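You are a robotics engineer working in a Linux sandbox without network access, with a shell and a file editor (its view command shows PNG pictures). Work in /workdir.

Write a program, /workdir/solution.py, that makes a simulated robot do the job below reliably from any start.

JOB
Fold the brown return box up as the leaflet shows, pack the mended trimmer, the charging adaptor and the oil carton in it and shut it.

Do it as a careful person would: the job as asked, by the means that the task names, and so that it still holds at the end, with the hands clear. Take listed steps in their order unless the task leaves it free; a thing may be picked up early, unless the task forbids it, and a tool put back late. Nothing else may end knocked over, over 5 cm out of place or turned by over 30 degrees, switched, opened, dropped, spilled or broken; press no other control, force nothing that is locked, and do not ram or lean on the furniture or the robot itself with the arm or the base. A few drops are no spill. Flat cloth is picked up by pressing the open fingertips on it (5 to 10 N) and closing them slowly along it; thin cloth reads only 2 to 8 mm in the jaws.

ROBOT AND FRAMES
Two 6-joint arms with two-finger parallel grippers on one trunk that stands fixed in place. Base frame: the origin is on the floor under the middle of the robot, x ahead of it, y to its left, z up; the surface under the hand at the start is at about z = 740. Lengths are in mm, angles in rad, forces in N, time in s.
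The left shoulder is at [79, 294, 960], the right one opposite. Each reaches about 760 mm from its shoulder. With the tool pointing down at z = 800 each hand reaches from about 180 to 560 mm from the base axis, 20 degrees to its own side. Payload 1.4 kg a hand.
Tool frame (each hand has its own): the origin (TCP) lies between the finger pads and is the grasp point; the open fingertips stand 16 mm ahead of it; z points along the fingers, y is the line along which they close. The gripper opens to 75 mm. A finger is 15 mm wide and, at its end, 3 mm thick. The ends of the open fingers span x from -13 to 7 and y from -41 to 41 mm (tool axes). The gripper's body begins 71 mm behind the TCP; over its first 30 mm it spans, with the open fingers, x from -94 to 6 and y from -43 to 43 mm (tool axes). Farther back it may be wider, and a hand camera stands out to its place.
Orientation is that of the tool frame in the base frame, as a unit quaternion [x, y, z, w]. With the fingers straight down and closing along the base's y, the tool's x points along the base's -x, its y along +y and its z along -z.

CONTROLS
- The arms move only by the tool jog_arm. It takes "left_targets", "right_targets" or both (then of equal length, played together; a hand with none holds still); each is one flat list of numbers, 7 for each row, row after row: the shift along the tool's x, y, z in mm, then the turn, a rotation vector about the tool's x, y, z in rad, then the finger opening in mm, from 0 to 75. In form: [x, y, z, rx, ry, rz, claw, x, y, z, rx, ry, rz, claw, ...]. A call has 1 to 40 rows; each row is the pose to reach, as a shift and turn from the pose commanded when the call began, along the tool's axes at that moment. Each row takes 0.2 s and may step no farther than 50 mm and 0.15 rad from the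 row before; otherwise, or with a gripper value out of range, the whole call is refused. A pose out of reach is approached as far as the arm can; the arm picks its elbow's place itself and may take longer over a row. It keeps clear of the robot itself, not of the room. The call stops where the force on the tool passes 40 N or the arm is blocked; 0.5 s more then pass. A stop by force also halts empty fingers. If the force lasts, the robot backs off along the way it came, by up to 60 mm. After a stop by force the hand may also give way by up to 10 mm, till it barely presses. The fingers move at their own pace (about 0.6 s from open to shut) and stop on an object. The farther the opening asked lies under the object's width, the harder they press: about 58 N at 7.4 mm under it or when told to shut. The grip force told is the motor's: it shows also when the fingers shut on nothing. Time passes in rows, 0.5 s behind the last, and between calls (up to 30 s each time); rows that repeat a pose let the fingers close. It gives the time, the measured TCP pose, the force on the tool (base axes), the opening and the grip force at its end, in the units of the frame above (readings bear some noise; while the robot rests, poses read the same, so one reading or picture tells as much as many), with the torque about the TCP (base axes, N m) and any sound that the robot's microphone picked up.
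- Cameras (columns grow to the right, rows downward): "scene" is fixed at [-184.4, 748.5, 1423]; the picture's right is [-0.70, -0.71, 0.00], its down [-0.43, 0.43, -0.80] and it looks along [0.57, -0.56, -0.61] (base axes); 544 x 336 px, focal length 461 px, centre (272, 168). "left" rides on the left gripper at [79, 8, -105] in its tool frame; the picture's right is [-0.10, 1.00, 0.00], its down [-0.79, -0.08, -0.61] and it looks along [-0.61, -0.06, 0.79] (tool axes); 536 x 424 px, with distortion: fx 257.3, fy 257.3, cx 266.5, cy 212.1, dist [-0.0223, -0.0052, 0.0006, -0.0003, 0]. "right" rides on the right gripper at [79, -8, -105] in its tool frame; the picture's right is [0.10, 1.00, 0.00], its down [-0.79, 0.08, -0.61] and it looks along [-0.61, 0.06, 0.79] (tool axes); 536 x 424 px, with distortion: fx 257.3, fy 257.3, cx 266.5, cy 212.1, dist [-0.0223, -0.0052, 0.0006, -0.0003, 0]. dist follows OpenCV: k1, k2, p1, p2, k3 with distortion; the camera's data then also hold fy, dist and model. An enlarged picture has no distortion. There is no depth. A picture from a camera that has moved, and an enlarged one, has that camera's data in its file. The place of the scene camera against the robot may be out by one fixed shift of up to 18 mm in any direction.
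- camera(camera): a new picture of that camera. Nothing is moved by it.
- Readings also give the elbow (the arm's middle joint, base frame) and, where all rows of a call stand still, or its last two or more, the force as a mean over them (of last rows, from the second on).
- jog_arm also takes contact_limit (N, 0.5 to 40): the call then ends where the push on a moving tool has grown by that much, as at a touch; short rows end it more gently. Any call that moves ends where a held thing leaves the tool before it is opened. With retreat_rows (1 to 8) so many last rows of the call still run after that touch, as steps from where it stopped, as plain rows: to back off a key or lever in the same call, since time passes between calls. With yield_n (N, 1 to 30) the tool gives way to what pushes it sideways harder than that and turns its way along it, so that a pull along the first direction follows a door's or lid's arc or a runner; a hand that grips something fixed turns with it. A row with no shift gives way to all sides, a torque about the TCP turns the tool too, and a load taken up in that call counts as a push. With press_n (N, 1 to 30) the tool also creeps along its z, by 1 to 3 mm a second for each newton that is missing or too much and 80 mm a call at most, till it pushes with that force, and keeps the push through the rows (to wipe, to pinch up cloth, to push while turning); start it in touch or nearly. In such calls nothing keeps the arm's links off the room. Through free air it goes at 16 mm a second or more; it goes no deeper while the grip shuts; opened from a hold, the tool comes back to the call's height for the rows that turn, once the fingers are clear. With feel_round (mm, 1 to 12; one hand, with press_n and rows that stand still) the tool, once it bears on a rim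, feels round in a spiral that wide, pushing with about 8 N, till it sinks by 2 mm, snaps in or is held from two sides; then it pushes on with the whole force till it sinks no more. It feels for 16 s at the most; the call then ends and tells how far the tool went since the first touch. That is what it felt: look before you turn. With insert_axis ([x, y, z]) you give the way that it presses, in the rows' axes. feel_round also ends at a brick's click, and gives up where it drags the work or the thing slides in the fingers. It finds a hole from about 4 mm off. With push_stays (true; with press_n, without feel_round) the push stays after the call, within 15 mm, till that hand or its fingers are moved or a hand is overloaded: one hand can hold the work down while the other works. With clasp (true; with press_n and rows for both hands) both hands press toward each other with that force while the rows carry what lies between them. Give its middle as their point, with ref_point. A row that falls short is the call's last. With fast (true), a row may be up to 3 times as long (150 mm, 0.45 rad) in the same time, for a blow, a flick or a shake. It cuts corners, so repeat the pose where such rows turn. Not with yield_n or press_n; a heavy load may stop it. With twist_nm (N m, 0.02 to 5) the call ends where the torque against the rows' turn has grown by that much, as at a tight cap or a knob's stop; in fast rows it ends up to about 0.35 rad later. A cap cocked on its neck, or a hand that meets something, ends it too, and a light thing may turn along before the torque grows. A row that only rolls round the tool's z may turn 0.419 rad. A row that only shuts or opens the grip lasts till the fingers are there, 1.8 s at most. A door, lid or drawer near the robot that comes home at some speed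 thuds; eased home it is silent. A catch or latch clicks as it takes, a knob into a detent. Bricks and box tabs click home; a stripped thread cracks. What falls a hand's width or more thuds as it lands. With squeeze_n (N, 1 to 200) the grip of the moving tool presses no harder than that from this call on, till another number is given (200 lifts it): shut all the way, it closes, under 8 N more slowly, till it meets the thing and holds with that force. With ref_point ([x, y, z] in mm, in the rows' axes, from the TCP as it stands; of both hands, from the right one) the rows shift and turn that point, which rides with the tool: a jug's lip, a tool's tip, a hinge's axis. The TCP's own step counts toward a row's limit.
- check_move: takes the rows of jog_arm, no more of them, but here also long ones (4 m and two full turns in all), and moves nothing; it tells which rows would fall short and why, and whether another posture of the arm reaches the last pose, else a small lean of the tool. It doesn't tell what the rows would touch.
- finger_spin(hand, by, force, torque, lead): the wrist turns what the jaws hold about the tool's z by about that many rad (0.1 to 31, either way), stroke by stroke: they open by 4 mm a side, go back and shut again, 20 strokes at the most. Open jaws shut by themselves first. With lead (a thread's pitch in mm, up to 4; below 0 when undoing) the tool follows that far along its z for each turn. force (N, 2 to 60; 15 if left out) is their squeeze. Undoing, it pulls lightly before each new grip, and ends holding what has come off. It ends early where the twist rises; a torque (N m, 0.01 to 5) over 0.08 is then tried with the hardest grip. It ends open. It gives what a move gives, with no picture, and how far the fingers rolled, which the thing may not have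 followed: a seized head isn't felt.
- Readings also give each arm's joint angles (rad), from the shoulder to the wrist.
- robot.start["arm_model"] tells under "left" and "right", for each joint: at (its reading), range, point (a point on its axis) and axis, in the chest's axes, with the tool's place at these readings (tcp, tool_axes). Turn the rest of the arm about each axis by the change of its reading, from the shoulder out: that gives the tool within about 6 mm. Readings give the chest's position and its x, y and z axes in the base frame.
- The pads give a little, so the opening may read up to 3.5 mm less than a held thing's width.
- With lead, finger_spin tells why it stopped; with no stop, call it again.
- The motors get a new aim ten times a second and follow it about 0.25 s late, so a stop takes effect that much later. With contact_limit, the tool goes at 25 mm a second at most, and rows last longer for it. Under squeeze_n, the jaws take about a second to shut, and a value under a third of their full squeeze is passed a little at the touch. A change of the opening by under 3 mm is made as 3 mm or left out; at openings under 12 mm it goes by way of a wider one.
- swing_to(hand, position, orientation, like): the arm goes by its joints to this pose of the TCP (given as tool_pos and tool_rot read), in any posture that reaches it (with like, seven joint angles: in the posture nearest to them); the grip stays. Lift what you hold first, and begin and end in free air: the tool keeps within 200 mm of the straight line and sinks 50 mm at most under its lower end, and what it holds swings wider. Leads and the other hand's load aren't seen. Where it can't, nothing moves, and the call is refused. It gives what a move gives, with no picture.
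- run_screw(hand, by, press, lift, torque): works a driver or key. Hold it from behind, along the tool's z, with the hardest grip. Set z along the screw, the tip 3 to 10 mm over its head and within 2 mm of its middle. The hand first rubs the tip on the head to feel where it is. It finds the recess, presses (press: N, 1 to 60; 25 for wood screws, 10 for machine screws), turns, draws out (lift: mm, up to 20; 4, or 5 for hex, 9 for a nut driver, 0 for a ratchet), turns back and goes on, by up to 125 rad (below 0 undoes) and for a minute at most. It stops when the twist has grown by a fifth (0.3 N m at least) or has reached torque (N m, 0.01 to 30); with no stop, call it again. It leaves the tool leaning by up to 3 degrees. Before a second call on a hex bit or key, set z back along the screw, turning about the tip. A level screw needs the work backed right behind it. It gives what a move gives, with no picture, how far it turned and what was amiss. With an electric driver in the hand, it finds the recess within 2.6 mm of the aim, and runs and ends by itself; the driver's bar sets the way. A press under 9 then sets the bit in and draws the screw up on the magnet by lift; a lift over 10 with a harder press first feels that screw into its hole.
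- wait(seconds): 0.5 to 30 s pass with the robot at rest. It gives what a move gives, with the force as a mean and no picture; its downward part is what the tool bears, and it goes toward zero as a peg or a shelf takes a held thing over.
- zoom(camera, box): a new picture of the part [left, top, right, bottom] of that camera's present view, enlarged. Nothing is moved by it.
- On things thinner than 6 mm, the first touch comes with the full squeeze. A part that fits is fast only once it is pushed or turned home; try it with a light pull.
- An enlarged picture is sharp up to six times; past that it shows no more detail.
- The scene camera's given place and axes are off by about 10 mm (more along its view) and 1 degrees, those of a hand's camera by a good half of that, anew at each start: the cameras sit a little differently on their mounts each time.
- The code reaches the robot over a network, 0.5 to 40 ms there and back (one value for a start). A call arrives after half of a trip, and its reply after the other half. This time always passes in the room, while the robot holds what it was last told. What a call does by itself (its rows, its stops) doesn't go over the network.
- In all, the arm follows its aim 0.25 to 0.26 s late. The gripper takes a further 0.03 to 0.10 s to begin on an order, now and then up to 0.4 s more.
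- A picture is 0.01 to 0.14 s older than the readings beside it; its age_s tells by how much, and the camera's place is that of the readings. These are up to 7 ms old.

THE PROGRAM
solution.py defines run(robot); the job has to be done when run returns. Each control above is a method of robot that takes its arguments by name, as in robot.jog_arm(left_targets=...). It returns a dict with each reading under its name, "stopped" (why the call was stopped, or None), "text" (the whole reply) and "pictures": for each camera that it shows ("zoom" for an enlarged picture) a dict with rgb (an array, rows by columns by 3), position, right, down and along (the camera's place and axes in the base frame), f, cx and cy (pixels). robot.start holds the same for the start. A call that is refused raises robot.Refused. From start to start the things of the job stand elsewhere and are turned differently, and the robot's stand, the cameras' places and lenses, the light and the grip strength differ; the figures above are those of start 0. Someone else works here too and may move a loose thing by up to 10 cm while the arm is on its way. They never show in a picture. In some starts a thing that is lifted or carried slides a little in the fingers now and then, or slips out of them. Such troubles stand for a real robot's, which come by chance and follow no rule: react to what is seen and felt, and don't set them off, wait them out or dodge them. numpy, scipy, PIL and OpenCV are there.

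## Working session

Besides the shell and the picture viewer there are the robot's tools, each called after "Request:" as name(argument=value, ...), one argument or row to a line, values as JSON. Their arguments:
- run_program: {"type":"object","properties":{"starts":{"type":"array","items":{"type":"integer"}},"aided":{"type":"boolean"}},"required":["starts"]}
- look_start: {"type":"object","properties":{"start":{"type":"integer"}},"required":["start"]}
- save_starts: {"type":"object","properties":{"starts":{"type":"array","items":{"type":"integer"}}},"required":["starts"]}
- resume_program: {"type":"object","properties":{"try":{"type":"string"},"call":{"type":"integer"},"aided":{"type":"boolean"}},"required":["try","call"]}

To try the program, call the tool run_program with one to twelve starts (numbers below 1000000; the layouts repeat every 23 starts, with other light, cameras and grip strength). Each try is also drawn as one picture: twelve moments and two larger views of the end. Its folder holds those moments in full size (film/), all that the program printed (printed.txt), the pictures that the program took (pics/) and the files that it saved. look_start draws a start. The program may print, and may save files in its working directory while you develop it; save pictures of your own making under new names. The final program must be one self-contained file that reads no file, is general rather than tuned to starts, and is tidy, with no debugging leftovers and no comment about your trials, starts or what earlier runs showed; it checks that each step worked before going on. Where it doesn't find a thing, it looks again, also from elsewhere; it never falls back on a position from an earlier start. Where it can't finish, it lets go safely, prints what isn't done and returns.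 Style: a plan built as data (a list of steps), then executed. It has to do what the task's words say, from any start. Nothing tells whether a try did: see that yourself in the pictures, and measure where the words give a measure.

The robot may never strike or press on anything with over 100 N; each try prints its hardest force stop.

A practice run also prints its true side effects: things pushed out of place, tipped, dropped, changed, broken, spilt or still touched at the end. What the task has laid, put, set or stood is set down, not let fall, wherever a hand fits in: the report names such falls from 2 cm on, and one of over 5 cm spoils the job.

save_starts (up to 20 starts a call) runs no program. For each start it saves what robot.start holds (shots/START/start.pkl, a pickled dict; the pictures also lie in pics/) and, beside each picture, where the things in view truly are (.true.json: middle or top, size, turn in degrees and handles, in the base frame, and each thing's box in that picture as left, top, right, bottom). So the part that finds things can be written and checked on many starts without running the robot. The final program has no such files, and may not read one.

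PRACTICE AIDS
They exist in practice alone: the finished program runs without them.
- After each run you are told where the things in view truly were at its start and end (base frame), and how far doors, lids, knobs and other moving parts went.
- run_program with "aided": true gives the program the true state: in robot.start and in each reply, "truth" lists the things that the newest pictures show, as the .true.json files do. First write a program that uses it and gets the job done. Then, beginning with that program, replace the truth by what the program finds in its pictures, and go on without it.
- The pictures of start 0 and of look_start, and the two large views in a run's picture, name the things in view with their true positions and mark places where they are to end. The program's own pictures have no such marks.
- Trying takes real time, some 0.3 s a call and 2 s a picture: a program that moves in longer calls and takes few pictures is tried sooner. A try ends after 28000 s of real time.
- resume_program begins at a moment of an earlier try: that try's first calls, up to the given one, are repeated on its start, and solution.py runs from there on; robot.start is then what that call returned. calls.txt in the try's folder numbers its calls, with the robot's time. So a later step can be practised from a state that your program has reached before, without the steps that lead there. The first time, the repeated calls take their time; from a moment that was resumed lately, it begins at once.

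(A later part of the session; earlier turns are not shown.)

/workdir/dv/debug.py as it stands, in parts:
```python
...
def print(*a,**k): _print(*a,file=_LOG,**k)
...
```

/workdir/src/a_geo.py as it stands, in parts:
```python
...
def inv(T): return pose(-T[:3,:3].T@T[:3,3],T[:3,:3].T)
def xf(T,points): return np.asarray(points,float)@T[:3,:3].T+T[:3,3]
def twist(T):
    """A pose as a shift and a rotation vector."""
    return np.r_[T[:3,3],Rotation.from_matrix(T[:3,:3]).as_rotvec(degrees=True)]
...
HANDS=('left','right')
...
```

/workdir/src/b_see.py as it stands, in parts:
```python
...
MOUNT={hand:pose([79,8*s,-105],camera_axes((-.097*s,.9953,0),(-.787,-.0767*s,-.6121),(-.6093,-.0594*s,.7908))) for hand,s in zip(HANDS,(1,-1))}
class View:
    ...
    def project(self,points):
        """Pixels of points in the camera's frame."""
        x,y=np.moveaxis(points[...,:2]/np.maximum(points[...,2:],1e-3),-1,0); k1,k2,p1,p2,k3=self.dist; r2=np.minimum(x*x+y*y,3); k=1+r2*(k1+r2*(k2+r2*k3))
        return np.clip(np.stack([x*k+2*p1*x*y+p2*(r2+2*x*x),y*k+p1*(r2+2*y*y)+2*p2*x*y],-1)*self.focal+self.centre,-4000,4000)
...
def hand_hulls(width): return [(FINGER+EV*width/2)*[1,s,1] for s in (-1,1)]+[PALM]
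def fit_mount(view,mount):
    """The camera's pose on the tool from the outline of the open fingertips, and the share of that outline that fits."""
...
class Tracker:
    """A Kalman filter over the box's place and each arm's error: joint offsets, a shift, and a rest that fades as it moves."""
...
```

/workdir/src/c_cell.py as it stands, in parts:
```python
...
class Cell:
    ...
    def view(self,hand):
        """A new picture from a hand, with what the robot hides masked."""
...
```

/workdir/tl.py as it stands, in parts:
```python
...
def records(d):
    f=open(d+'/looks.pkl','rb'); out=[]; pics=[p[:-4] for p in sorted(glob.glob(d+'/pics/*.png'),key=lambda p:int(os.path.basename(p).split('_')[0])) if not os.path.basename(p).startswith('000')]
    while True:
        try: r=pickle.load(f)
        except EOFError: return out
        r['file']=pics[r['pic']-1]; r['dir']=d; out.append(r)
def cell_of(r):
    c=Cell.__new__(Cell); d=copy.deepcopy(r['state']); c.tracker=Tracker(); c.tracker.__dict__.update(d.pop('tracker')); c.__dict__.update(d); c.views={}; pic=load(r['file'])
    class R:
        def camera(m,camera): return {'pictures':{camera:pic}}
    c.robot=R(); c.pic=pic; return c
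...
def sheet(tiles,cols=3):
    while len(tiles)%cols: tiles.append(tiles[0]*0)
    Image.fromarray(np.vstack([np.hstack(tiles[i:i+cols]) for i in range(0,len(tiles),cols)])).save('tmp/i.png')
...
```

Request:
run_program(
  starts=[1,17,7,10],
  aided=true,
)

```text
start 1: the program ran to its end; ended at 1368 s after 792 calls; force stops 0; side effects: none; picture: runs/072_start1/film.png
truly, at the start (base frame, mm): brown return box middle [450.0, 99.0, 741.0], turned 2.0 degrees; mended trimmer middle [507.0, -148.0, 752.0], turned 16.0 degrees; brown return box inside top [450.0, 100.0, 743.0], turned 2.0 degrees; charging adaptor middle [376.0, -335.0, 752.0], turned 177.0 degrees; oil carton middle [569.0, -307.0, 752.0], turned -99.0 degrees; brown return box left front ear middle [327.0, -18.0, 741.0], turned to -0.0 degrees (shut 90.0, open 0.0); brown return box left side middle [323.0, 94.0, 741.0], turned to 0.0 degrees (shut 90.0, open 0.0); brown return box left back ear middle [320.0, 206.0, 741.0], turned to 0.0 degrees (shut 90.0, open 0.0); brown return box front wall middle [454.0, -14.0, 741.0], turned to -0.0 degrees (shut 90.0, open 0.0); brown return box wall top middle [455.0, -43.0, 741.0], turned to -0.0 degrees (shut 90.0, open 0.0); brown return box inner wall middle [456.0, -71.0, 741.0], turned to -0.0 degrees (shut 90.0, open 0.0); brown return box back wall middle [447.0, 211.0, 741.0], turned to -0.0 degrees (shut 90.0, open 0.0); brown return box left lid wing middle [326.0, 317.0, 741.0], turned to 0.0 degrees (shut 90.0, open 0.0); brown return box right front ear middle [581.0, -9.0, 741.0], turned to -0.0 degrees (shut 90.0, open 0.0); brown return box right side middle [578.0, 103.0, 741.0], turned to 0.0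 degrees (shut 90.0, open 0.0); brown return box lid middle [443.0, 318.0, 741.0], turned to 0.0 degrees (shut 90.0, open 0.0)
truly, at the end (base frame, mm): brown return box middle [421.0, 110.0, 741.0], turned 5.0 degrees; mended trimmer middle [418.0, 112.0, 755.0], turned 96.0 degrees; brown return box inside top [420.0, 112.0, 743.0], turned 5.0 degrees; charging adaptor middle [362.0, 97.0, 755.0], turned -84.0 degrees; oil carton middle [477.0, 122.0, 755.0], turned -86.0 degrees; brown return box left back ear middle [340.0, 187.0, 767.0], turned to 89.4 degrees (shut 90.0, open 0.0); brown return box back wall middle [412.0, 198.0, 767.0], turned to 87.6 degrees (shut 90.0, open 0.0); brown return box right back ear middle [486.0, 200.0, 767.0], turned to 89.4 degrees (shut 90.0, open 0.0); brown return box left lid wing middle [324.0, 105.0, 772.0], turned to 92.0 degrees (shut 90.0, open 0.0); brown return box lid middle [420.0, 117.0, 792.0], turned to 92.8 degrees (shut 90.0, open 0.0); brown return box left side middle [319.0, 101.0, 767.0], turned to 89.4 degrees (shut 90.0, open 0.0); brown return box left front ear middle [356.0, 20.0, 767.0], turned to 89.6 degrees (shut 90.0, open 0.0); brown return box wall top middle [428.0, 27.0, 793.0], turned to 75.7 degrees (shut 90.0, open 0.0); brown return box front wall middle [429.0, 24.0, 767.0], turned to 89.6 degrees (shut 90.0, open 0.0); brown return box inner wall middle [428.0, 31.0, 769.0], turned to 103.3 degrees (shut 90.0, open 0.0); brown return box lid flap middle [428.0, 35.0, 770.0], turned to 87.0 degrees (shut 90.0, open 0.0)
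truly, parts that move: brown return box left front ear turns from 90 (shut) to 0 (open) degrees: -0 at the start, -0 to 149.2 on the way, 89.6 at the end; brown return box left side turns from 90 (shut) to 0 (open) degrees: 0 at the start, 0 to 127.8 on the way, 89.4 at the end; brown return box left back ear turns from 90 (shut) to 0 (open) degrees: 0 at the start, 0 to 148.5 on the way, 89.4 at the end; brown return box front wall turns from 90 (shut) to 0 (open) degrees: -0 at the start, -0.3 to 92 on the way, 89.6 at the end; brown return box wall top turns from 90 (shut) to 0 (open) degrees: -0 at the start, -1 to 80.1 on the way, 75.7 at the end; brown return box inner wall turns from 90 (shut) to 0 (open) degrees: -0 at the start, -0.1 to 148.6 on the way, 103.3 at the end; brown return box back wall turns from 90 (shut) to 0 (open) degrees: -0 at the start, -0.9 to 90.5 on the way, 87.6 at the end; brown return box left lid wing turns from 90 (shut) to 0 (open) degrees: 0 at the start, 0 to 158.1 on the way, 92 at the end

start 17: the program ran to its end; ended at 1504 s after 902 calls; force stops 0; side effects: none; picture: runs/072_start17/film.png
truly, at the start (base frame, mm): brown return box middle [360.0, 138.0, 741.0], turned 29.0 degrees; mended trimmer middle [419.0, -252.0, 752.0], turned 103.0 degrees; brown return box inside top [359.0, 140.0, 743.0], turned 29.0 degrees; charging adaptor middle [251.0, -138.0, 752.0], turned 2.0 degrees; oil carton middle [297.0, -267.0, 752.0], turned -116.0 degrees; brown return box left side middle [249.0, 77.0, 741.0], turned to 0.0 degrees (shut 90.0, open 0.0); brown return box left front ear middle [303.0, -22.0, 741.0], turned to -0.0 degrees (shut 90.0, open 0.0); brown return box front wall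 middle [414.0, 40.0, 741.0], turned to -0.0 degrees (shut 90.0, open 0.0); brown return box left back ear middle [195.0, 175.0, 741.0], turned to 0.0 degrees (shut 90.0, open 0.0); brown return box wall top middle [428.0, 15.0, 741.0], turned to -0.0 degrees (shut 90.0, open 0.0); brown return box inner wall middle [442.0, -10.0, 741.0], turned to -0.0 degrees (shut 90.0, open 0.0); brown return box back wall middle [305.0, 237.0, 741.0], turned to -0.0 degrees (shut 90.0, open 0.0); brown return box right side middle [471.0, 200.0, 741.0], turned to 0.0 degrees (shut 90.0, open 0.0); brown return box left lid wing middle [150.0, 276.0, 741.0], turned to 0.0 degrees (shut 90.0, open 0.0); brown return box right front ear middle [526.0, 102.0, 741.0], turned to -0.0 degrees (shut 90.0, open 0.0); brown return box lid middle [254.0, 330.0, 741.0], turned to 0.0 degrees (shut 90.0, open 0.0)
truly, at the end (base frame, mm): brown return box middle [410.0, 104.0, 741.0], turned 1.0 degrees; mended trimmer middle [407.0, 114.0, 755.0], turned 90.0 degrees; brown return box inside top [410.0, 106.0, 743.0], turned 1.0 degrees; charging adaptor middle [353.0, 98.0, 755.0], turned -89.0 degrees; oil carton middle [466.0, 111.0, 755.0], turned -89.0 degrees; brown return box left back ear middle [335.0, 186.0, 767.0], turned to 89.5 degrees (shut 90.0, open 0.0); brown return box back wall middle [408.0, 191.0, 767.0], turned to 88.9 degrees (shut 90.0, open 0.0); brown return box right back ear middle [481.0, 190.0, 767.0], turned to 89.5 degrees (shut 90.0, open 0.0); brown return box left lid wing middle [313.0, 105.0, 773.0], turned to 91.4 degrees (shut 90.0, open 0.0); brown return box left side middle [308.0, 102.0, 767.0], turned to 89.2 degrees (shut 90.0, open 0.0);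 brown return box lid middle [410.0, 110.0, 793.0], turned to 90.6 degrees (shut 90.0, open 0.0); brown return box left front ear middle [339.0, 19.0, 767.0], turned to 89.6 degrees (shut 90.0, open 0.0); brown return box wall top middle [412.0, 21.0, 793.0], turned to 75.9 degrees (shut 90.0, open 0.0); brown return box front wall middle [412.0, 18.0, 767.0], turned to 89.6 degrees (shut 90.0, open 0.0); brown return box inner wall middle [412.0, 25.0, 769.0], turned to 103.1 degrees (shut 90.0, open 0.0); brown return box lid flap middle [412.0, 29.0, 773.0], turned to 89.3 degrees (shut 90.0, open 0.0)
truly, parts that move: brown return box left side turns from 90 (shut) to 0 (open) degrees: 0 at the start, 0 to 135 on the way, 89.2 at the end; brown return box left front ear turns from 90 (shut) to 0 (open) degrees: -0 at the start, -1.4 to 147.9 on the way, 89.6 at the end; brown return box front wall turns from 90 (shut) to 0 (open) degrees: -0 at the start, -0.2 to 91.4 on the way, 89.6 at the end; brown return box left back ear turns from 90 (shut) to 0 (open) degrees: 0 at the start, -1.3 to 147.4 on the way, 89.5 at the end; brown return box wall top turns from 90 (shut) to 0 (open) degrees: -0 at the start, -0.8 to 79.4 on the way, 75.9 at the end; brown return box inner wall turns from 90 (shut) to 0 (open) degrees: -0 at the start, -0.1 to 145.9 on the way, 103.1 at the end; brown return box back wall turns from 90 (shut) to 0 (open) degrees: -0 at the start, -0.7 to 90.5 on the way, 88.9 at the end; brown return box right side turns from 90 (shut) to 0 (open) degrees: 0 at the start, 0 to 133 on the way, 88.6 at the end

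start 7: the program ran to its end; ended at 783 s after 433 calls; force stops 0; side effects: none; picture: runs/072_start7/film.png
truly, at the start (base frame, mm): brown return box middle [480.0, 190.0, 741.0], turned -10.0 degrees; mended trimmer middle [396.0, -81.0, 752.0], turned 8.0 degrees; brown return box inside top [480.0, 192.0, 743.0], turned -10.0 degrees; charging adaptor middle [456.0, -210.0, 752.0], turned 108.0 degrees; oil carton middle [506.0, -86.0, 752.0], turned -77.0 degrees; brown return box left front ear middle [336.0, 100.0, 741.0], turned to -0.0 degrees (shut 90.0, open 0.0); brown return box left side middle [354.0, 211.0, 741.0], turned to 0.0 degrees (shut 90.0, open 0.0); brown return box front wall middle [461.0, 79.0, 741.0], turned to -0.0 degrees (shut 90.0, open 0.0); brown return box wall top middle [456.0, 51.0, 741.0], turned to -0.0 degrees (shut 90.0, open 0.0); brown return box inner wall middle [452.0, 23.0, 741.0], turned to -0.0 degrees (shut 90.0, open 0.0); brown return box left back ear middle [373.0, 321.0, 741.0], turned to 0.0 degrees (shut 90.0, open 0.0); brown return box back wall middle [498.0, 301.0, 741.0], turned to -0.0 degrees (shut 90.0, open 0.0); brown return box right front ear middle [586.0, 58.0, 741.0], turned to -0.0 degrees (shut 90.0, open 0.0); brown return box right side middle [605.0, 169.0, 741.0], turned to 0.0 degrees (shut 90.0, open 0.0); brown return box left lid wing middle [401.0, 429.0, 741.0], turned to 0.0 degrees (shut 90.0, open 0.0); brown return box lid middle [516.0, 406.0, 741.0], turned to 0.0 degrees (shut 90.0, open 0.0)
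truly, at the end (base frame, mm): brown return box middle [348.0, 172.0, 742.0], turned 10.0 degrees; mended trimmer middle [396.0, -81.0, 752.0], turned 8.0 degrees; brown return box inside top [347.0, 173.0, 743.0], turned 10.0 degrees; charging adaptor middle [456.0, -210.0, 752.0], turned 108.0 degrees; oil carton middle [506.0, -86.0, 752.0], turned -77.0 degrees; brown return box lid middle [311.0, 388.0, 741.0], turned to 0.0 degrees (shut 90.0, open 0.0); brown return box lid flap middle [294.0, 489.0, 742.0], turned to 0.3 degrees (shut 90.0, open 0.0); brown return box left lid wing middle [195.0, 372.0, 742.0], turned to 0.6 degrees (shut 90.0, open 0.0); brown return box left back ear middle [222.0, 264.0, 766.0], turned to 0.0 degrees (shut 90.0, open 0.0); brown return box back wall middle [329.0, 282.0, 742.0], turned to -0.1 degrees (shut 90.0, open 0.0); brown return box right back ear middle [425.0, 295.0, 769.0], turned to 23.5 degrees (shut 90.0, open 0.0); brown return box right lid wing middle [426.0, 411.0, 742.0], turned to 0.2 degrees (shut 90.0, open 0.0); brown return box left side middle [241.0, 153.0, 766.0], turned to 74.7 degrees (shut 90.0, open 0.0); brown return box right side middle [454.0, 189.0, 766.0], turned to 76.3 degrees (shut 90.0, open 0.0); brown return box inner wall middle [376.0, 4.0, 742.0], turned to 0.1 degrees (shut 90.0, open 0.0); brown return box left front ear middle [260.0, 43.0, 766.0], turned to 0.1 degrees (shut 90.0, open 0.0)
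truly, parts that move: brown return box left front ear turns from 90 (shut) to 0 (open) degrees: -0 at the start, -0 to 1.5 on the way, 0.1 at the end; brown return box left side turns from 90 (shut) to 0 (open) degrees: 0 at the start, 0 to 129.7 on the way, 74.7 at the end; brown return box front wall turns from 90 (shut) to 0 (open) degrees: -0 at the start, -0.3 to 0.4 on the way, 0.2 at the end; brown return box wall top turns from 90 (shut) to 0 (open) degrees: -0 at the start, -0.1 to 0.2 on the way, 0 at the end; brown return box inner wall turns from 90 (shut) to 0 (open) degrees: -0 at the start, -0 to 0.3 on the way, 0.1 at the end; brown return box left back ear turns from 90 (shut) to 0 (open) degrees: 0 at the start, 0 to 0.1 on the way, 0 at the end; brown return box back wall turns from 90 (shut) to 0 (open) degrees: -0 at the start, -0.5 to 0.2 on the way, -0.1 at the end; brown return box right front ear turns from 90 (shut) to 0 (open) degrees: -0 at the start, -1.2 to 0.2 on the way, -0.9 at the end

start 10: the program ran to its end; ended at 1577 s after 853 calls; force stops 0; side effects: none; picture: runs/072_start10/film.png
truly, at the start (base frame, mm): brown return box middle [320.0, 76.0, 741.0], turned 7.0 degrees; mended trimmer middle [332.0, -225.0, 752.0], turned 20.0 degrees; brown return box inside top [320.0, 77.0, 743.0], turned 7.0 degrees; charging adaptor middle [266.0, -310.0, 752.0], turned -21.0 degrees; oil carton middle [188.0, -144.0, 752.0], turned -167.0 degrees; brown return box front wall middle [334.0, -36.0, 741.0], turned to -0.0 degrees (shut 90.0, open 0.0); brown return box left side middle [194.0, 60.0, 741.0], turned to 0.0 degrees (shut 90.0, open 0.0); brown return box left front ear middle [208.0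, -51.0, 741.0], turned to -0.0 degrees (shut 90.0, open 0.0); brown return box wall top middle [337.0, -65.0, 741.0], turned to -0.0 degrees (shut 90.0, open 0.0); brown return box inner wall middle [340.0, -93.0, 741.0], turned to -0.0 degrees (shut 90.0, open 0.0); brown return box back wall middle [307.0, 187.0, 741.0], turned to -0.0 degrees (shut 90.0, open 0.0); brown return box left back ear middle [181.0, 171.0, 741.0], turned to 0.0 degrees (shut 90.0, open 0.0); brown return box right side middle [447.0, 91.0, 741.0], turned to 0.0 degrees (shut 90.0, open 0.0); brown return box right front ear middle [460.0, -21.0, 741.0], turned to -0.0 degrees (shut 90.0, open 0.0); brown return box right back ear middle [433.0, 202.0, 741.0], turned to 0.0 degrees (shut 90.0, open 0.0); brown return box lid middle [294.0, 293.0, 741.0], turned to 0.0 degrees (shut 90.0, open 0.0)
truly, at the end (base frame, mm): brown return box middle [416.0, 136.0, 742.0], turned 3.0 degrees; mended trimmer middle [332.0, -225.0, 752.0], turned 20.0 degrees; brown return box inside top [416.0, 138.0, 743.0], turned 3.0 degrees; charging adaptor middle [266.0, -310.0, 752.0], turned -21.0 degrees; oil carton middle [188.0, -144.0, 752.0], turned -167.0 degrees; brown return box left lid wing middle [307.0, 353.0, 761.0], turned to 90.9 degrees (shut 90.0, open 0.0); brown return box lid flap middle [398.0, 444.0, 761.0], turned to 69.7 degrees (shut 90.0, open 0.0); brown return box lid middle [403.0, 355.0, 741.0], turned to 0.3 degrees (shut 90.0, open 0.0); brown return box left back ear middle [338.0, 217.0, 768.0], turned to 85.7 degrees (shut 90.0, open 0.0); brown return box back wall middle [410.0, 248.0, 742.0], turned to -0.4 degrees (shut 90.0, open 0.0); brown return box right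 lid wing middle [498.0, 364.0, 761.0], turned to 97.0 degrees (shut 90.0, open 0.0); brown return box right back ear middle [485.0, 226.0, 768.0], turned to 85.6 degrees (shut 90.0, open 0.0); brown return box left side middle [314.0, 130.0, 767.0], turned to 88.6 degrees (shut 90.0, open 0.0); brown return box right side middle [518.0, 142.0, 767.0], turned to 88.6 degrees (shut 90.0, open 0.0); brown return box wall top middle [421.0, 53.0, 793.0], turned to 77.5 degrees (shut 90.0, open 0.0); brown return box inner wall middle [421.0, 57.0, 769.0], turned to 101.5 degrees (shut 90.0, open 0.0)
truly, parts that move: brown return box front wall turns from 90 (shut) to 0 (open) degrees: -0 at the start, -0.2 to 92.7 on the way, 89.6 at the end; brown return box left side turns from 90 (shut) to 0 (open) degrees: 0 at the start, 0 to 129 on the way, 88.6 at the end; brown return box left front ear turns from 90 (shut) to 0 (open) degrees: -0 at the start, -0 to 146.7 on the way, 89.6 at the end; brown return box wall top turns from 90 (shut) to 0 (open) degrees: -0 at the start, -1 to 80 on the way, 77.5 at the end; brown return box inner wall turns from 90 (shut) to 0 (open) degrees: -0 at the start, -0.2 to 147.3 on the way, 101.5 at the end; brown return box back wall turns from 90 (shut) to 0 (open) degrees: -0 at the start, -0.9 to 0.3 on the way, -0.4 at the end; brown return box left back ear turns from 90 (shut) to 0 (open) degrees: 0 at the start, 0 to 149.9 on the way, 85.7 at the end; brown return box right side turns from 90 (shut) to 0 (open) degrees: 0 at the start, 0 to 134.9 on the way, 88.6 at the end
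```

```bash
cd /workdir; cat > lg.sh <<'E'
#!/bin/bash
# notable lines
for d in "$@"; do echo "== $d"; grep -E "MARK|STOP|Trouble|BAD|FAILED|BOXERR|slid|aside|GAVE|Error|File|WATCH|!" runs/${d/_/_start}/log.txt | sed -E 's/Trouble while trying to [^:]*:/TROUBLE/; s/^MARK ([0-9]+) ([0-9]+)\.[0-9].*/M\1@\2/; s/\.( |\])/\1/g; s/ +/ /g' | cut -c1-130 | tr '\n' ';' | fold -w 4000; echo; done
E
chmod +x lg.sh; cut -c1-170 runs/072_start7/log.txt | sed -E 's/ +/ /g' | tail -n +1 | head -120
```

```text
MARK 0 1.1 find the blank and the things to pack [1s]
 #1 survey l BOXERR [1. 8. 4.] 60/0.17 49/0.14 319/0.94
 edge 245.0 foot [655. 98. 676. 532.] ('t', array([415., -77., 10.])) ('a', array([ 461., -213., 108.])) ('o', array([508., -85., 103.])) ['left', 'right']
MARK 1 9.6 fold both sides up [11s]
 drew 2 [480. 197. -9.] [412. 165. 8.] est [412. 165. 8.] true [416. 167. 5.]
 drew 2 [416. 172. 5.] [412. 165. 8.] est [411. 166. 8.] true [410. 161. 7.]
 slid [481. 194. -9.] > [412. 165. 8.] [409. 167. 8.]
 plan [409. 167. 8.] l[-60,-1,12,44|-]7
 #11 __init__ l near -1 
 STOP roll t79 stopped in row 4 (left hand): the held thing left the tool; the commanded p
 #13 roll_up l near 4 
 #15 roll_up l near 22 
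 #17 roll_up l near 38 72/0.73 73/0.74 72/0.73 118/0.76
 #19 roll_up l FAILED near!38/71 56/0.48 51/0.49 53/0.50
 #20 roll_up l near 71 76/0.37 159/0.83 222/0.75
 #21 land l FAILED near!71/56 18/0.16 51/0.48 50/0.47
 #22 press_over l near 72 36/0.31 80/0.74 47/0.30 129/0.78
 #23 land l BOXERR [-10. 7. 1.] near!72/56 23/0.19 59/0.52 59/0.52
 #24 press_over l near 80(76) 
 plan [444. 183. 15.] l[60,-1,0,44|-]14
 #25 __init__ l far 2(1) 
 STOP roll t252 stopped in row 1 (left hand): the held thing left the tool; the commanded p
 #27 roll_up l far 6(4) 
 #29 roll_up l far 20 
 #31 roll_up l far 30(32) 
 #33 roll_up l BOXERR [13. 10. 3.] far 85(71)BAD 30/0.20 52/0.51 55/0.47 78/0.54
 #34 land l 23/0.30 68/0.67 67/0.67
Trouble while trying to fold both sides up: the box has moved.
 plan [433. 181. 15.] l[30,1,12,44|-]16
 #36 __init__ l far 71 
 #37 land l FAILED far!71/26 29/0.17 52/0.32 89/0.42
 #38 press_over l far 63(25)BAD 33/0.28 100/0.65 107/0.49
 #40 roll_up l far 32 85/0.74 87/0.75 87/0.75 149/0.75
 #42 roll_up l BOXERR [ 7. 10. -2.] far 84(72)BAD 72/0.45 131/0.66 149/0.61
 #43 land l 88/0.45 99/0.58 99/0.59
 #44 press_over l far 78(76) 14/0.07 92/0.81 102/0.84
MARK 2 459.3 turn the far back ear in [444s]
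 plan [352. 180. 8.] l[-1,12,0,10|(0,-115),-60,0]25
 #46 fold_ear l fbe 8(-1)BAD 36/0.72 42/0.80 38/0.69
 #47 fold_ear l fbe 21 94/0.50 109/0.62 122/0.70
 #48 fold_ear l fbe 22 
 #49 fold_ear l fbe 23 
Trouble while trying to turn the far back ear in: the far back ear does not stay in.
 plan [346. 175. 9.] l[-1,12,0,10|(0,-115),-60,0]25
 #52 fold_ear l fbe 25(23) 35/0.73 37/0.77 36/0.75 47/0.75
 #53 fold_ear l fbe 22 71/0.65 71/0.65 71/0.64 92/0.68
 #54 fold_ear l fbe 24 87/0.69 87/0.69 88/0.69 102/0.69
 #55 fold_ear l fbe 24 84/0.68 84/0.68 84/0.68 96/0.67
Trouble while trying to turn the far back ear in: the far back ear does not stay in.
 plan [346. 177. 9.] l[-1,12,0,10|(0,-115),-60,0]25
 #58 fold_ear l fbe 25 34/0.74 34/0.74 34/0.74 43/0.70
 #59 fold_ear l fbe 23 87/0.69 81/0.68 84/0.68 97/0.68
 #60 fold_ear l fbe 23 
 #61 fold_ear l fbe 23 86/0.69 86/0.69 86/0.69 97/0.68
Trouble while trying to turn the far back ear in: the far back ear does not stay in.
 plan [346. 177. 9.] l[-1,12,0,10|(0,-115),-60,0]25
 #64 fold_ear l fbe 25(23) 35/0.76 36/0.75 36/0.77 44/0.71
 #65 fold_ear l fbe 24 81/0.68 81/0.68 81/0.68 95/0.68
 #66 fold_ear l fbe 24 
 #67 fold_ear l fbe 24 
Trouble while trying to turn the far back ear in: the far back ear does not stay in.
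GAVE UP
MARK 16 781.9 end [772s]
```

```bash
cd /workdir; ./lg.sh 072_1 072_17 072_10; tail -22 runs/072_start10/log.txt | cut -c1-200
```

```text
== 072_1
M0@1; #1 survey l BOXERR [ 5 10 5] ;M1@7; slid [452 103 3] > [432 135 0] [434 134 0];M2@253;M3@286;M4@316; slid [441 132 1] > [412 135 -8] [412 133 -7];M5@380; #39 fold_ear r nfe 76(0)BAD ;M6@410; slid [413 133 -8] > [400 150 7] [399 151 5]; #44 __init__ l BOXERR [ -5 -13 2] inner -2(0) 64/0.64 99/0.65 122/0.59; #51 crease_inner_wall r inner 92(86)BAD 92/0.58 107/0.62 120/0.42;M7@548;M8@584; #58 lock_front_wall l front 84(90)BAD ;M9@679; #66 land l FAILED 53/0.48 53/0.48 53/0.48;M10@795; slid [391 144 4] > [412 135 0] [411 137 0]; slid [408 137 0] > [412 135 0] [408 137 0]; slid [408 137 0] > [412 135 0] [408 137 0];M11@928; #87 roll_up l BOXERR [-4 15 0] flap 71(70) 75/0.67 102/0.67 150/0.62;M12@1007; slid [426 155 5] > [412 105 4] [419 109 6];M13@1082;M14@1112; #104 carry r FAILED 148/0.50 148/0.50 146/0.50;M15@1146; #108 lift_lid l FAILED back!17/5 0/0.00 0/0.00 19/0.32;TROUBLE the lid does not stay up.; #113 lift_lid l FAILED 0/0.00 0/0.00 11/0.15;TROUBLE the lid does not stay up.; #118 lift_lid l FAILED 17/0.76 19/0.44 28/0.26; #119 lift_lid l back 20(18) lid -6(-1)BAD 223/0.69 223/0.68 224/0.68 222/0.68 314/0.65; #120 tuck r FAILED 40/0.46; #121 shut_lid r lid 95(93) back 85(88) flap!71/87;M16@1365;
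== 072_17
M0@1;M1@11;M2@255; #30 fold_ear l fbe -7(0)BAD ;M3@286; slid [368 138 24] > [412 135 0] [412 136 1];M4@383; slid [413 134 2] > [392 105 -8] [395 110 -6]; slid [395 110 -6] > [392 105 -8] [395 110 -6]; slid [395 110 -6] > [392 105 -8] [395 110 -6];M5@473; slid [396 110 -6] > [412 135 0] [407 131 -2];M6@529; slid [408 133 -2] > [400 150 7] [398 150 7];M7@639;M8@670; STOP lock_front_wall t754 stopped in row 5 (left hand): the arm was blocked; the commanded pose is no heard: click, click;M9@760;M10@896; #83 __init__ l nw 10(0)BAD ; slid [396 143 6] > [412 135 0] [419 141 1];M11@1074;M12@1154; slid [424 150 1] > [412 105 4] [412 111 3];M13@1209;M14@1239;M15@1339; #134 lift_lid l FAILED 0/0.00 0/0.00 32/0.23;TROUBLE the lid does not stay up.; #139 lift_lid l FAILED 0/0.00 0/0.00 17/0.18; #142 shut_lid r lid 94(91) back 86(89) flap!71/89;M16@1500;
== 072_10
M0@1;M1@11; slid [311 81 3] > [412 135 0] [406 138 1];M2@293; #35 fold_ear l BOXERR [13 7 2] fbe 7(-1)BAD 53/0.71 64/0.86 59/0.73;M3@326; #38 fold_ear l nbe 9(0)BAD 63/0.74 79/0.91 76/0.86;M4@357; slid [409 131 -3] > [392 105 -8] [394 106 -6];M5@427; slid [393 107 -7] > [412 135 0] [408 131 -2];M6@483; slid [408 132 -2] > [400 150 7] [396 149 7];M7@596;M8@629;M9@719; #68 __init__ l fw 7(1)BAD ; #78 press_over l fw 66(73)BAD 44/0.32 114/0.88 152/0.76;M10@882; slid [380 153 7] > [412 135 0] [409 140 1]; #84 __init__ l nw 9(1)BAD ;M11@1010;M12@1087; aside oil carton; STOP travel t1103 right hand out of reach, approached as far as the arm can: row 10 (row 10: the arm would m;TROUBLE the oil carton cannot be moved.; aside oil carton;TROUBLE the oil carton cannot be moved.; aside oil carton;TROUBLE the oil carton cannot be moved.; aside oil carton;TROUBLE the oil carton cannot be moved.;GAVE UP;M16@1575;
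  #198 find spot 0.71 [-2. -5. -2.] z12
  take False w75.1
  #199 take spot 0.00  z12
  #200 find spot 0.00  z12
  #201 find l  160/0.54 181/0.58 184/0.59
  #201 find spot 0.00  z12
  #202 find spot 0.00  z12
  #203 find spot 0.00  z12
  #204 find spot 0.72 [-3. -7. -3.] z12
  take False w75.1
  #205 take spot 0.00  z12
  #206 find spot 0.00  z12
  #207 find l  170/0.55 182/0.56 184/0.57
  #207 find spot 0.00  z12
  #208 find spot 0.00  z12
  #209 find spot 0.00  z12
  #210 find r  36/0.97 38/1.00 40/1.00
  #210 find spot 0.71 [-2. -6. -3.] z12
  take False w75.1
Trouble while trying to pack the oil carton: the oil carton cannot be moved.
GAVE UP
MARK 16 1575.5 end [1569s]
```

```bash
cd /workdir; python3 tl.py 072_7:17,19,20,21,33,34,46,47,53
```

```text
(no output)
```

View /workdir/tmp/i.png

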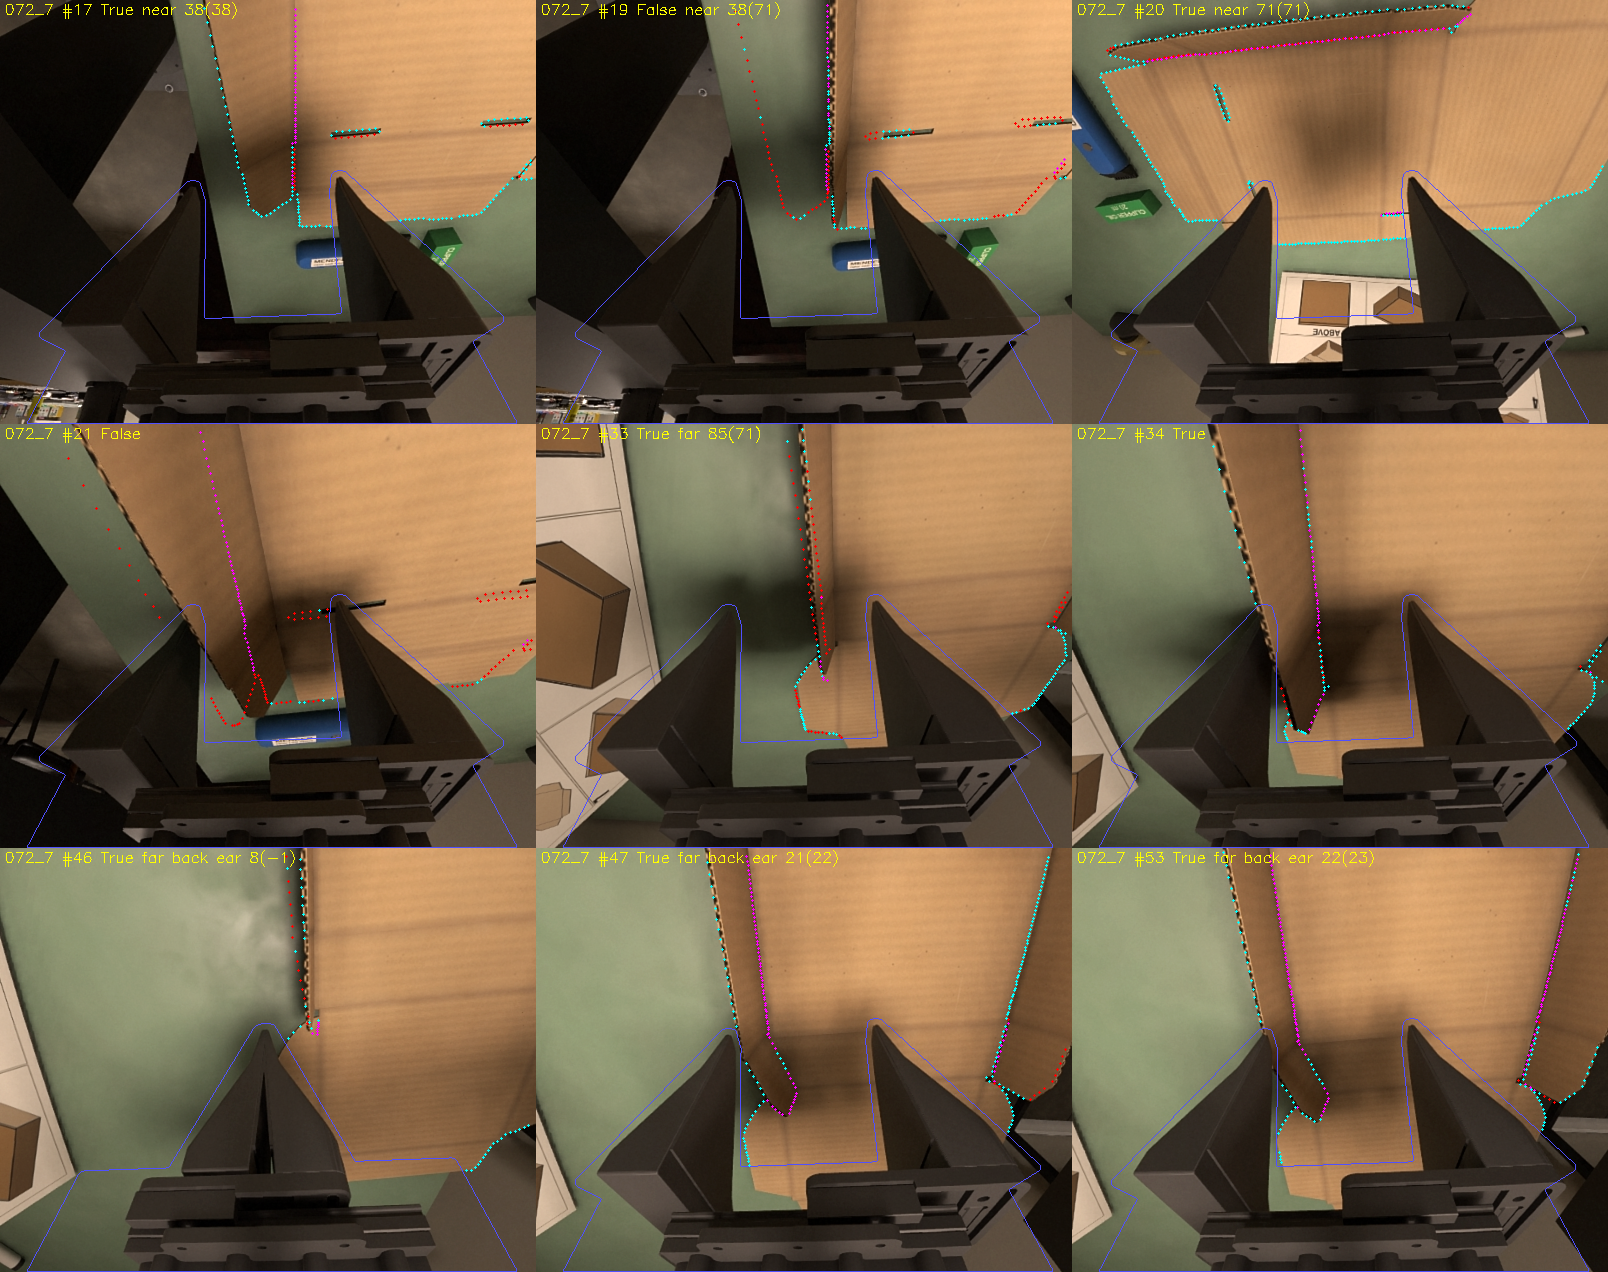

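```bash
cd /workdir; cat > tmp/w6.py <<'P'
import sys; sys.path.insert(0,'.')
from tl import *
tiles=[]
for run in sys.argv[1:]:
    d=glob.glob('runs/'+run.replace('_','_start'))[0]; R=[r for r in records(d) if 'hand' in r]
    for hand in HANDS:
        r=[r for r in R if r['hand']==hand][0]; c=cell_of(r); v=c.view(hand); m,share=fit_mount(v,MOUNT[hand]); print(run,hand,twist(inv(MOUNT[hand])@m),'%.2f'%share,'f',v.focal,v.centre, 'err',R[-1]['state']['tracker']['x'][Tracker.FIRST[hand]:][:9])
        if run==sys.argv[1] or hand=='left':
            sc=2; im=cv2.resize(np.clip((c.pic['rgb']/255.)**.55*290,0,255).astype(np.uint8),None,fx=sc,fy=sc,interpolation=cv2.INTER_CUBIC)
            for M,col in ((m,(0,255,255)),):
                for hull in hand_hulls(76.4):
                    for p in v.project(xf(inv(M),hull)): cv2.circle(im,tuple(np.round((p+.5)*sc-.5).astype(int)),2,col,-1)
            tiles.append(im[300:,:])
sheet(tiles[:4],2)
P
python3 tmp/w6.py 072_7 072_1 072_17 072_10 070_2 070_12 070_16 071_11 071_14 071_19 071_20
```

```text
072_7 left [-0.1 -0.3  4.3  0.   0.1 -1. ] 1.00 f [257.3 257.3] [266.  211.6] err [ 0.2 -0.2  0.1  0.6 -0.2  2.9 -0.9  6.9 -0.9]
072_7 right [ 1.4  2.7 17.7  0.8  0.   0.1] 0.88 f [257.3 257.3] [266.  211.6] err [-0.   0.8  0.8  3.   0.2 -4.5  0.6 -8.2 -2.4]
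072_1 left [ 6.1 -0.6  0.8  0.2  0.1 -0.9] 1.00 f [257.3 257.3] [266.  211.6] err [ 0.6  0.2  0.5  0.7 -0.5  1.4 -3.   6.5 -0.7]
072_1 right [ 9.7 -3.7  2.7 -0.3 -0.  -0.3] 0.92 f [257.3 257.3] [266.  211.6] err [-0.2  0.4  0.4  3.6 -2.   1.  -1.3 -7.   0.1]
072_17 left [-1.9 -4.4 -4.9  0.9  0.1  0.2] 1.00 f [257.3 257.3] [266.  211.6] err [-0.2  0.2  0.9 -1.6 -1.4  0.4  1.5  0.2 -0.9]
072_17 right [  0.6   1.7 -14.2   0.1   0.2   0.1] 0.84 f [257.3 257.3] [266.  211.6] err [-0.   0.9 -0.7  2.3  0.2  1.6  0.7 -5.6 -1.2]
072_10 left [-3.  -1.8  2.9 -0.2  0.3  0.2] 0.92 f [257.3 257.3] [266.  211.6] err [ 0.1 -0.   0.4 -2.  -0.7 -0.8  0.4  2.5 -0.6]
072_10 right [-6.8  1.2  8.4  0.1 -0.2  0.4] 1.00 f [257.3 257.3] [266.  211.6] err [-0.2  0.3  0.9  1.3 -1.1 -5.2  0.9 -2.4 -0.5]
070_2 left [-5.5 -1.1  2.8 -0.  -0.2 -0.2] 1.00 f [257.3 257.3] [266.  211.6] err [ 0.1 -0.   0.   1.  -0.1  3.9 -0.2  1.2 -0.8]
070_2 right [ 2.5 -2.4 -2.4  0.4  0.   0.2] 1.00 f [257.3 257.3] [266.  211.6] err [-0.1 -0.  -0.1 -0.4 -0.2 -1.7  0.7 -0.8 -0.1]
070_12 left [ 5.  -0.2 -2.1  0.3  0.2  0. ] 1.00 f [257.3 257.3] [266.  211.6] err [-0.1 -0.4 -0.2 -0.7 -2.6  2.9 -1.2  1.7 -1.3]
070_12 right [-2.6  0.9 10.   0.2 -0.   0.3] 0.92 f [257.3 257.3] [266.  211.6] err [ 0.   0.2  0.3  2.6  1.1 -0.3  0.1 -1.6 -1.1]
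070_16 left [-1.3 -4.9 12.3 -0.2 -0.  -0.7] 1.00 f [257.3 257.3] [266.  211.6] err [-0.1  0.2  0.4  4.6  0.2 -2.2  1.8  5.6 -2.1]
070_16 right [ 0.5  1.4 -7.8  0.1  0.   0.8] 0.88 f [257.3 257.3] [266.  211.6] err [ 0.1 -0.  -0.   1.5  1.5  0.8  0.3 -7.  -0.4]
071_11 left [-5.9 -3.1 -0.   0.3 -0.  -0.2] 0.96 f [257.3 257.3] [266.  211.6] err [-0.2 -0.2 -0.1  0.2 -0.2  0.3 -3.7 -3.2 -0.4]
071_11 right [  4.8  -3.  -10.3  -0.3  -0.1  -0.3] 0.88 f [257.3 257.3] [266.  211.6] err [-0.2 -0.3 -0.3 -2.4 -0.3  2.7 -1.1  1.5  0.8]
071_14 left [-7.8 -6.  -8.8  0.4  0.  -0. ] 1.00 f [257.3 257.3] [266.  211.6] err [ 0.   0.1  0.2  0.4 -0.9 -1.7  0.1 -3.7 -0.5]
071_14 right [ 7.1 -4.8  7.5  0.6  0.1 -0.2] 0.96 f [257.3 257.3] [266.  211.6] err [-0.1 -0.2 -0.3 -2.7  0.3 -0.  -0.4  2.5  0.5]
071_19 left [ 1.4 -2.7  2.1  0.2 -0.   0. ] 0.92 f [257.3 257.3] [266.  211.6] err [ 0.4 -0.1 -0.1  0.1  1.3 -0.3  0.5  2.8 -0.7]
071_19 right [-1.2 -6.   0.8  0.4 -0.1 -0.7] 0.96 f [257.3 257.3] [266.  211.6] err [-0.4  0.2  0.1  2.4 -1.7  2.3 -0.3 -1.7  0.6]
071_20 left [ 0.9 -2.5 -7.6  0.1  0.2  0.4] 1.00 f [257.3 257.3] [266.  211.6] err [ 0.2 -0.3 -0.4 -2.5  0.7  0.  -2.9 -3.7  0.1]
071_20 right [-7.2 -6.2  7.5  0.4 -0.2 -0.3] 0.88 f [257.3 257.3] [266.  211.6] err [-0.3  0.2  0.  -2.1  0.3  3.5  1.7  5.3  1.9]
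```

View /workdir/tmp/i.png

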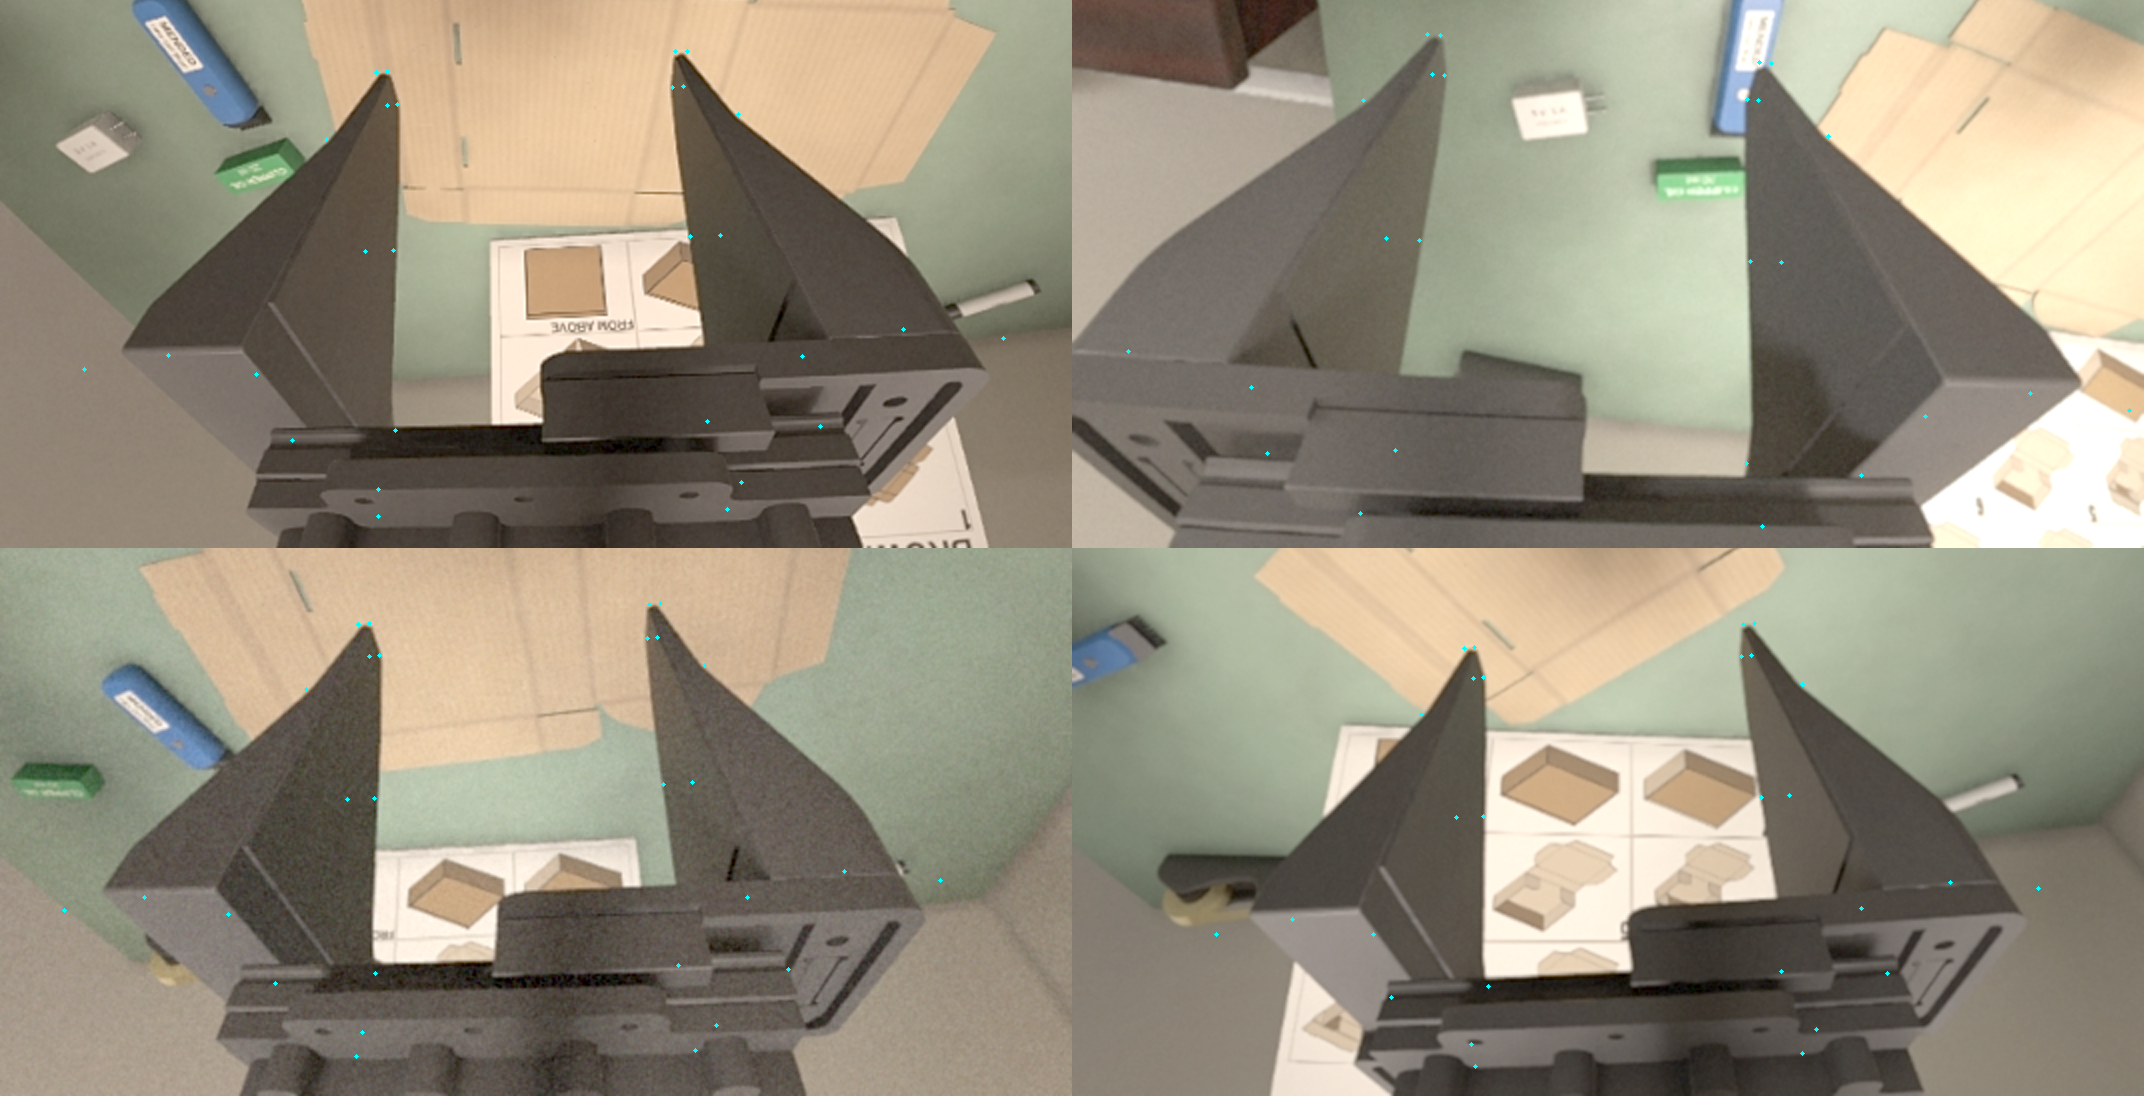

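```bash
cd /workdir; ls runs/072_start7 runs/072_start7/film; awk '$2>455 && $2<520' runs/072_start7/calls.txt | cut -c1-150 | head -40; grep -A8 "MARK 2 " runs/072_start{1,17,10}/log.txt | grep -E "plan|fbe" | cut -c1-150
```

```text
runs/072_start7:
calls.txt
film
film.png
log.txt
looks.pkl
pics
printed.txt
solution.py
state_0.pkl
state_1.pkl
state_16.pkl
state_2.pkl

runs/072_start7/film:
00_0s.png
01_30s.png
02_59s.png
03_85s.png
04_133s.png
05_170s.png
06_249s.png
07_307s.png
08_432s.png
09_540s.png
10_707s.png
11_783s.png
253 455.7 s jog_arm
254 456.9 s jog_arm
255 458.0 s jog_arm
256 458.0 s camera
257 459.3 s wait
258 466.5 s jog_arm
259 466.5 s camera
260 467.7 s jog_arm
261 470.7 s jog_arm
262 470.7 s camera
263 471.9 s jog_arm
264 472.9 s jog_arm
265 473.8 s jog_arm
266 474.8 s jog_arm
267 475.7 s jog_arm
268 476.8 s jog_arm
269 485.4 s jog_arm
270 486.8 s jog_arm
271 488.5 s jog_arm
272 490.0 s jog_arm
273 490.1 s camera
274 491.7 s jog_arm
275 492.6 s jog_arm
276 493.6 s jog_arm
277 494.5 s jog_arm
278 495.7 s jog_arm
279 504.2 s jog_arm
280 506.0 s jog_arm
281 507.5 s jog_arm
282 507.5 s camera
283 509.1 s jog_arm
284 510.0 s jog_arm
285 510.9 s jog_arm
286 511.9 s jog_arm
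287 512.8 s jog_arm
288 514.0 s jog_arm
runs/072_start1/log.txt-  plan [446. 129.   1.] l[-1,12,10,9|(-40,-115),-30,0]25
runs/072_start1/log.txt-  #27 fold_ear l fbe -1  39/0.59 42/0.61 42/0.60 50/0.60
runs/072_start1/log.txt-  #28 fold_ear l fbe 86 
runs/072_start1/log.txt-  plan [445. 131.   1.] l[1,12,0,11|(0,-165),-60,0]25
runs/072_start17/log.txt-  plan [371. 136.  24.] l[1,-34,0,10|(0,-115),-90,0]25
runs/072_start17/log.txt-  #30 fold_ear l fbe -7(0)BAD 
runs/072_start17/log.txt-  #31 fold_ear l fbe 88(86) 
runs/072_start10/log.txt-  plan [415. 131.  -2.] l[-1,0,0,9|(-40,-115),-60,0]19
runs/072_start10/log.txt-  #35 fold_ear l BOXERR [13.  7.  2.] fbe 7(-1)BAD  53/0.71 64/0.86 59/0.73
runs/072_start10/log.txt-  #36 fold_ear l fbe 86  96/0.60 146/0.86 169/0.85
runs/072_start10/log.txt-  plan [418. 128.  -2.] l[1,0,0,10|(0,-115),-60,0]25
```

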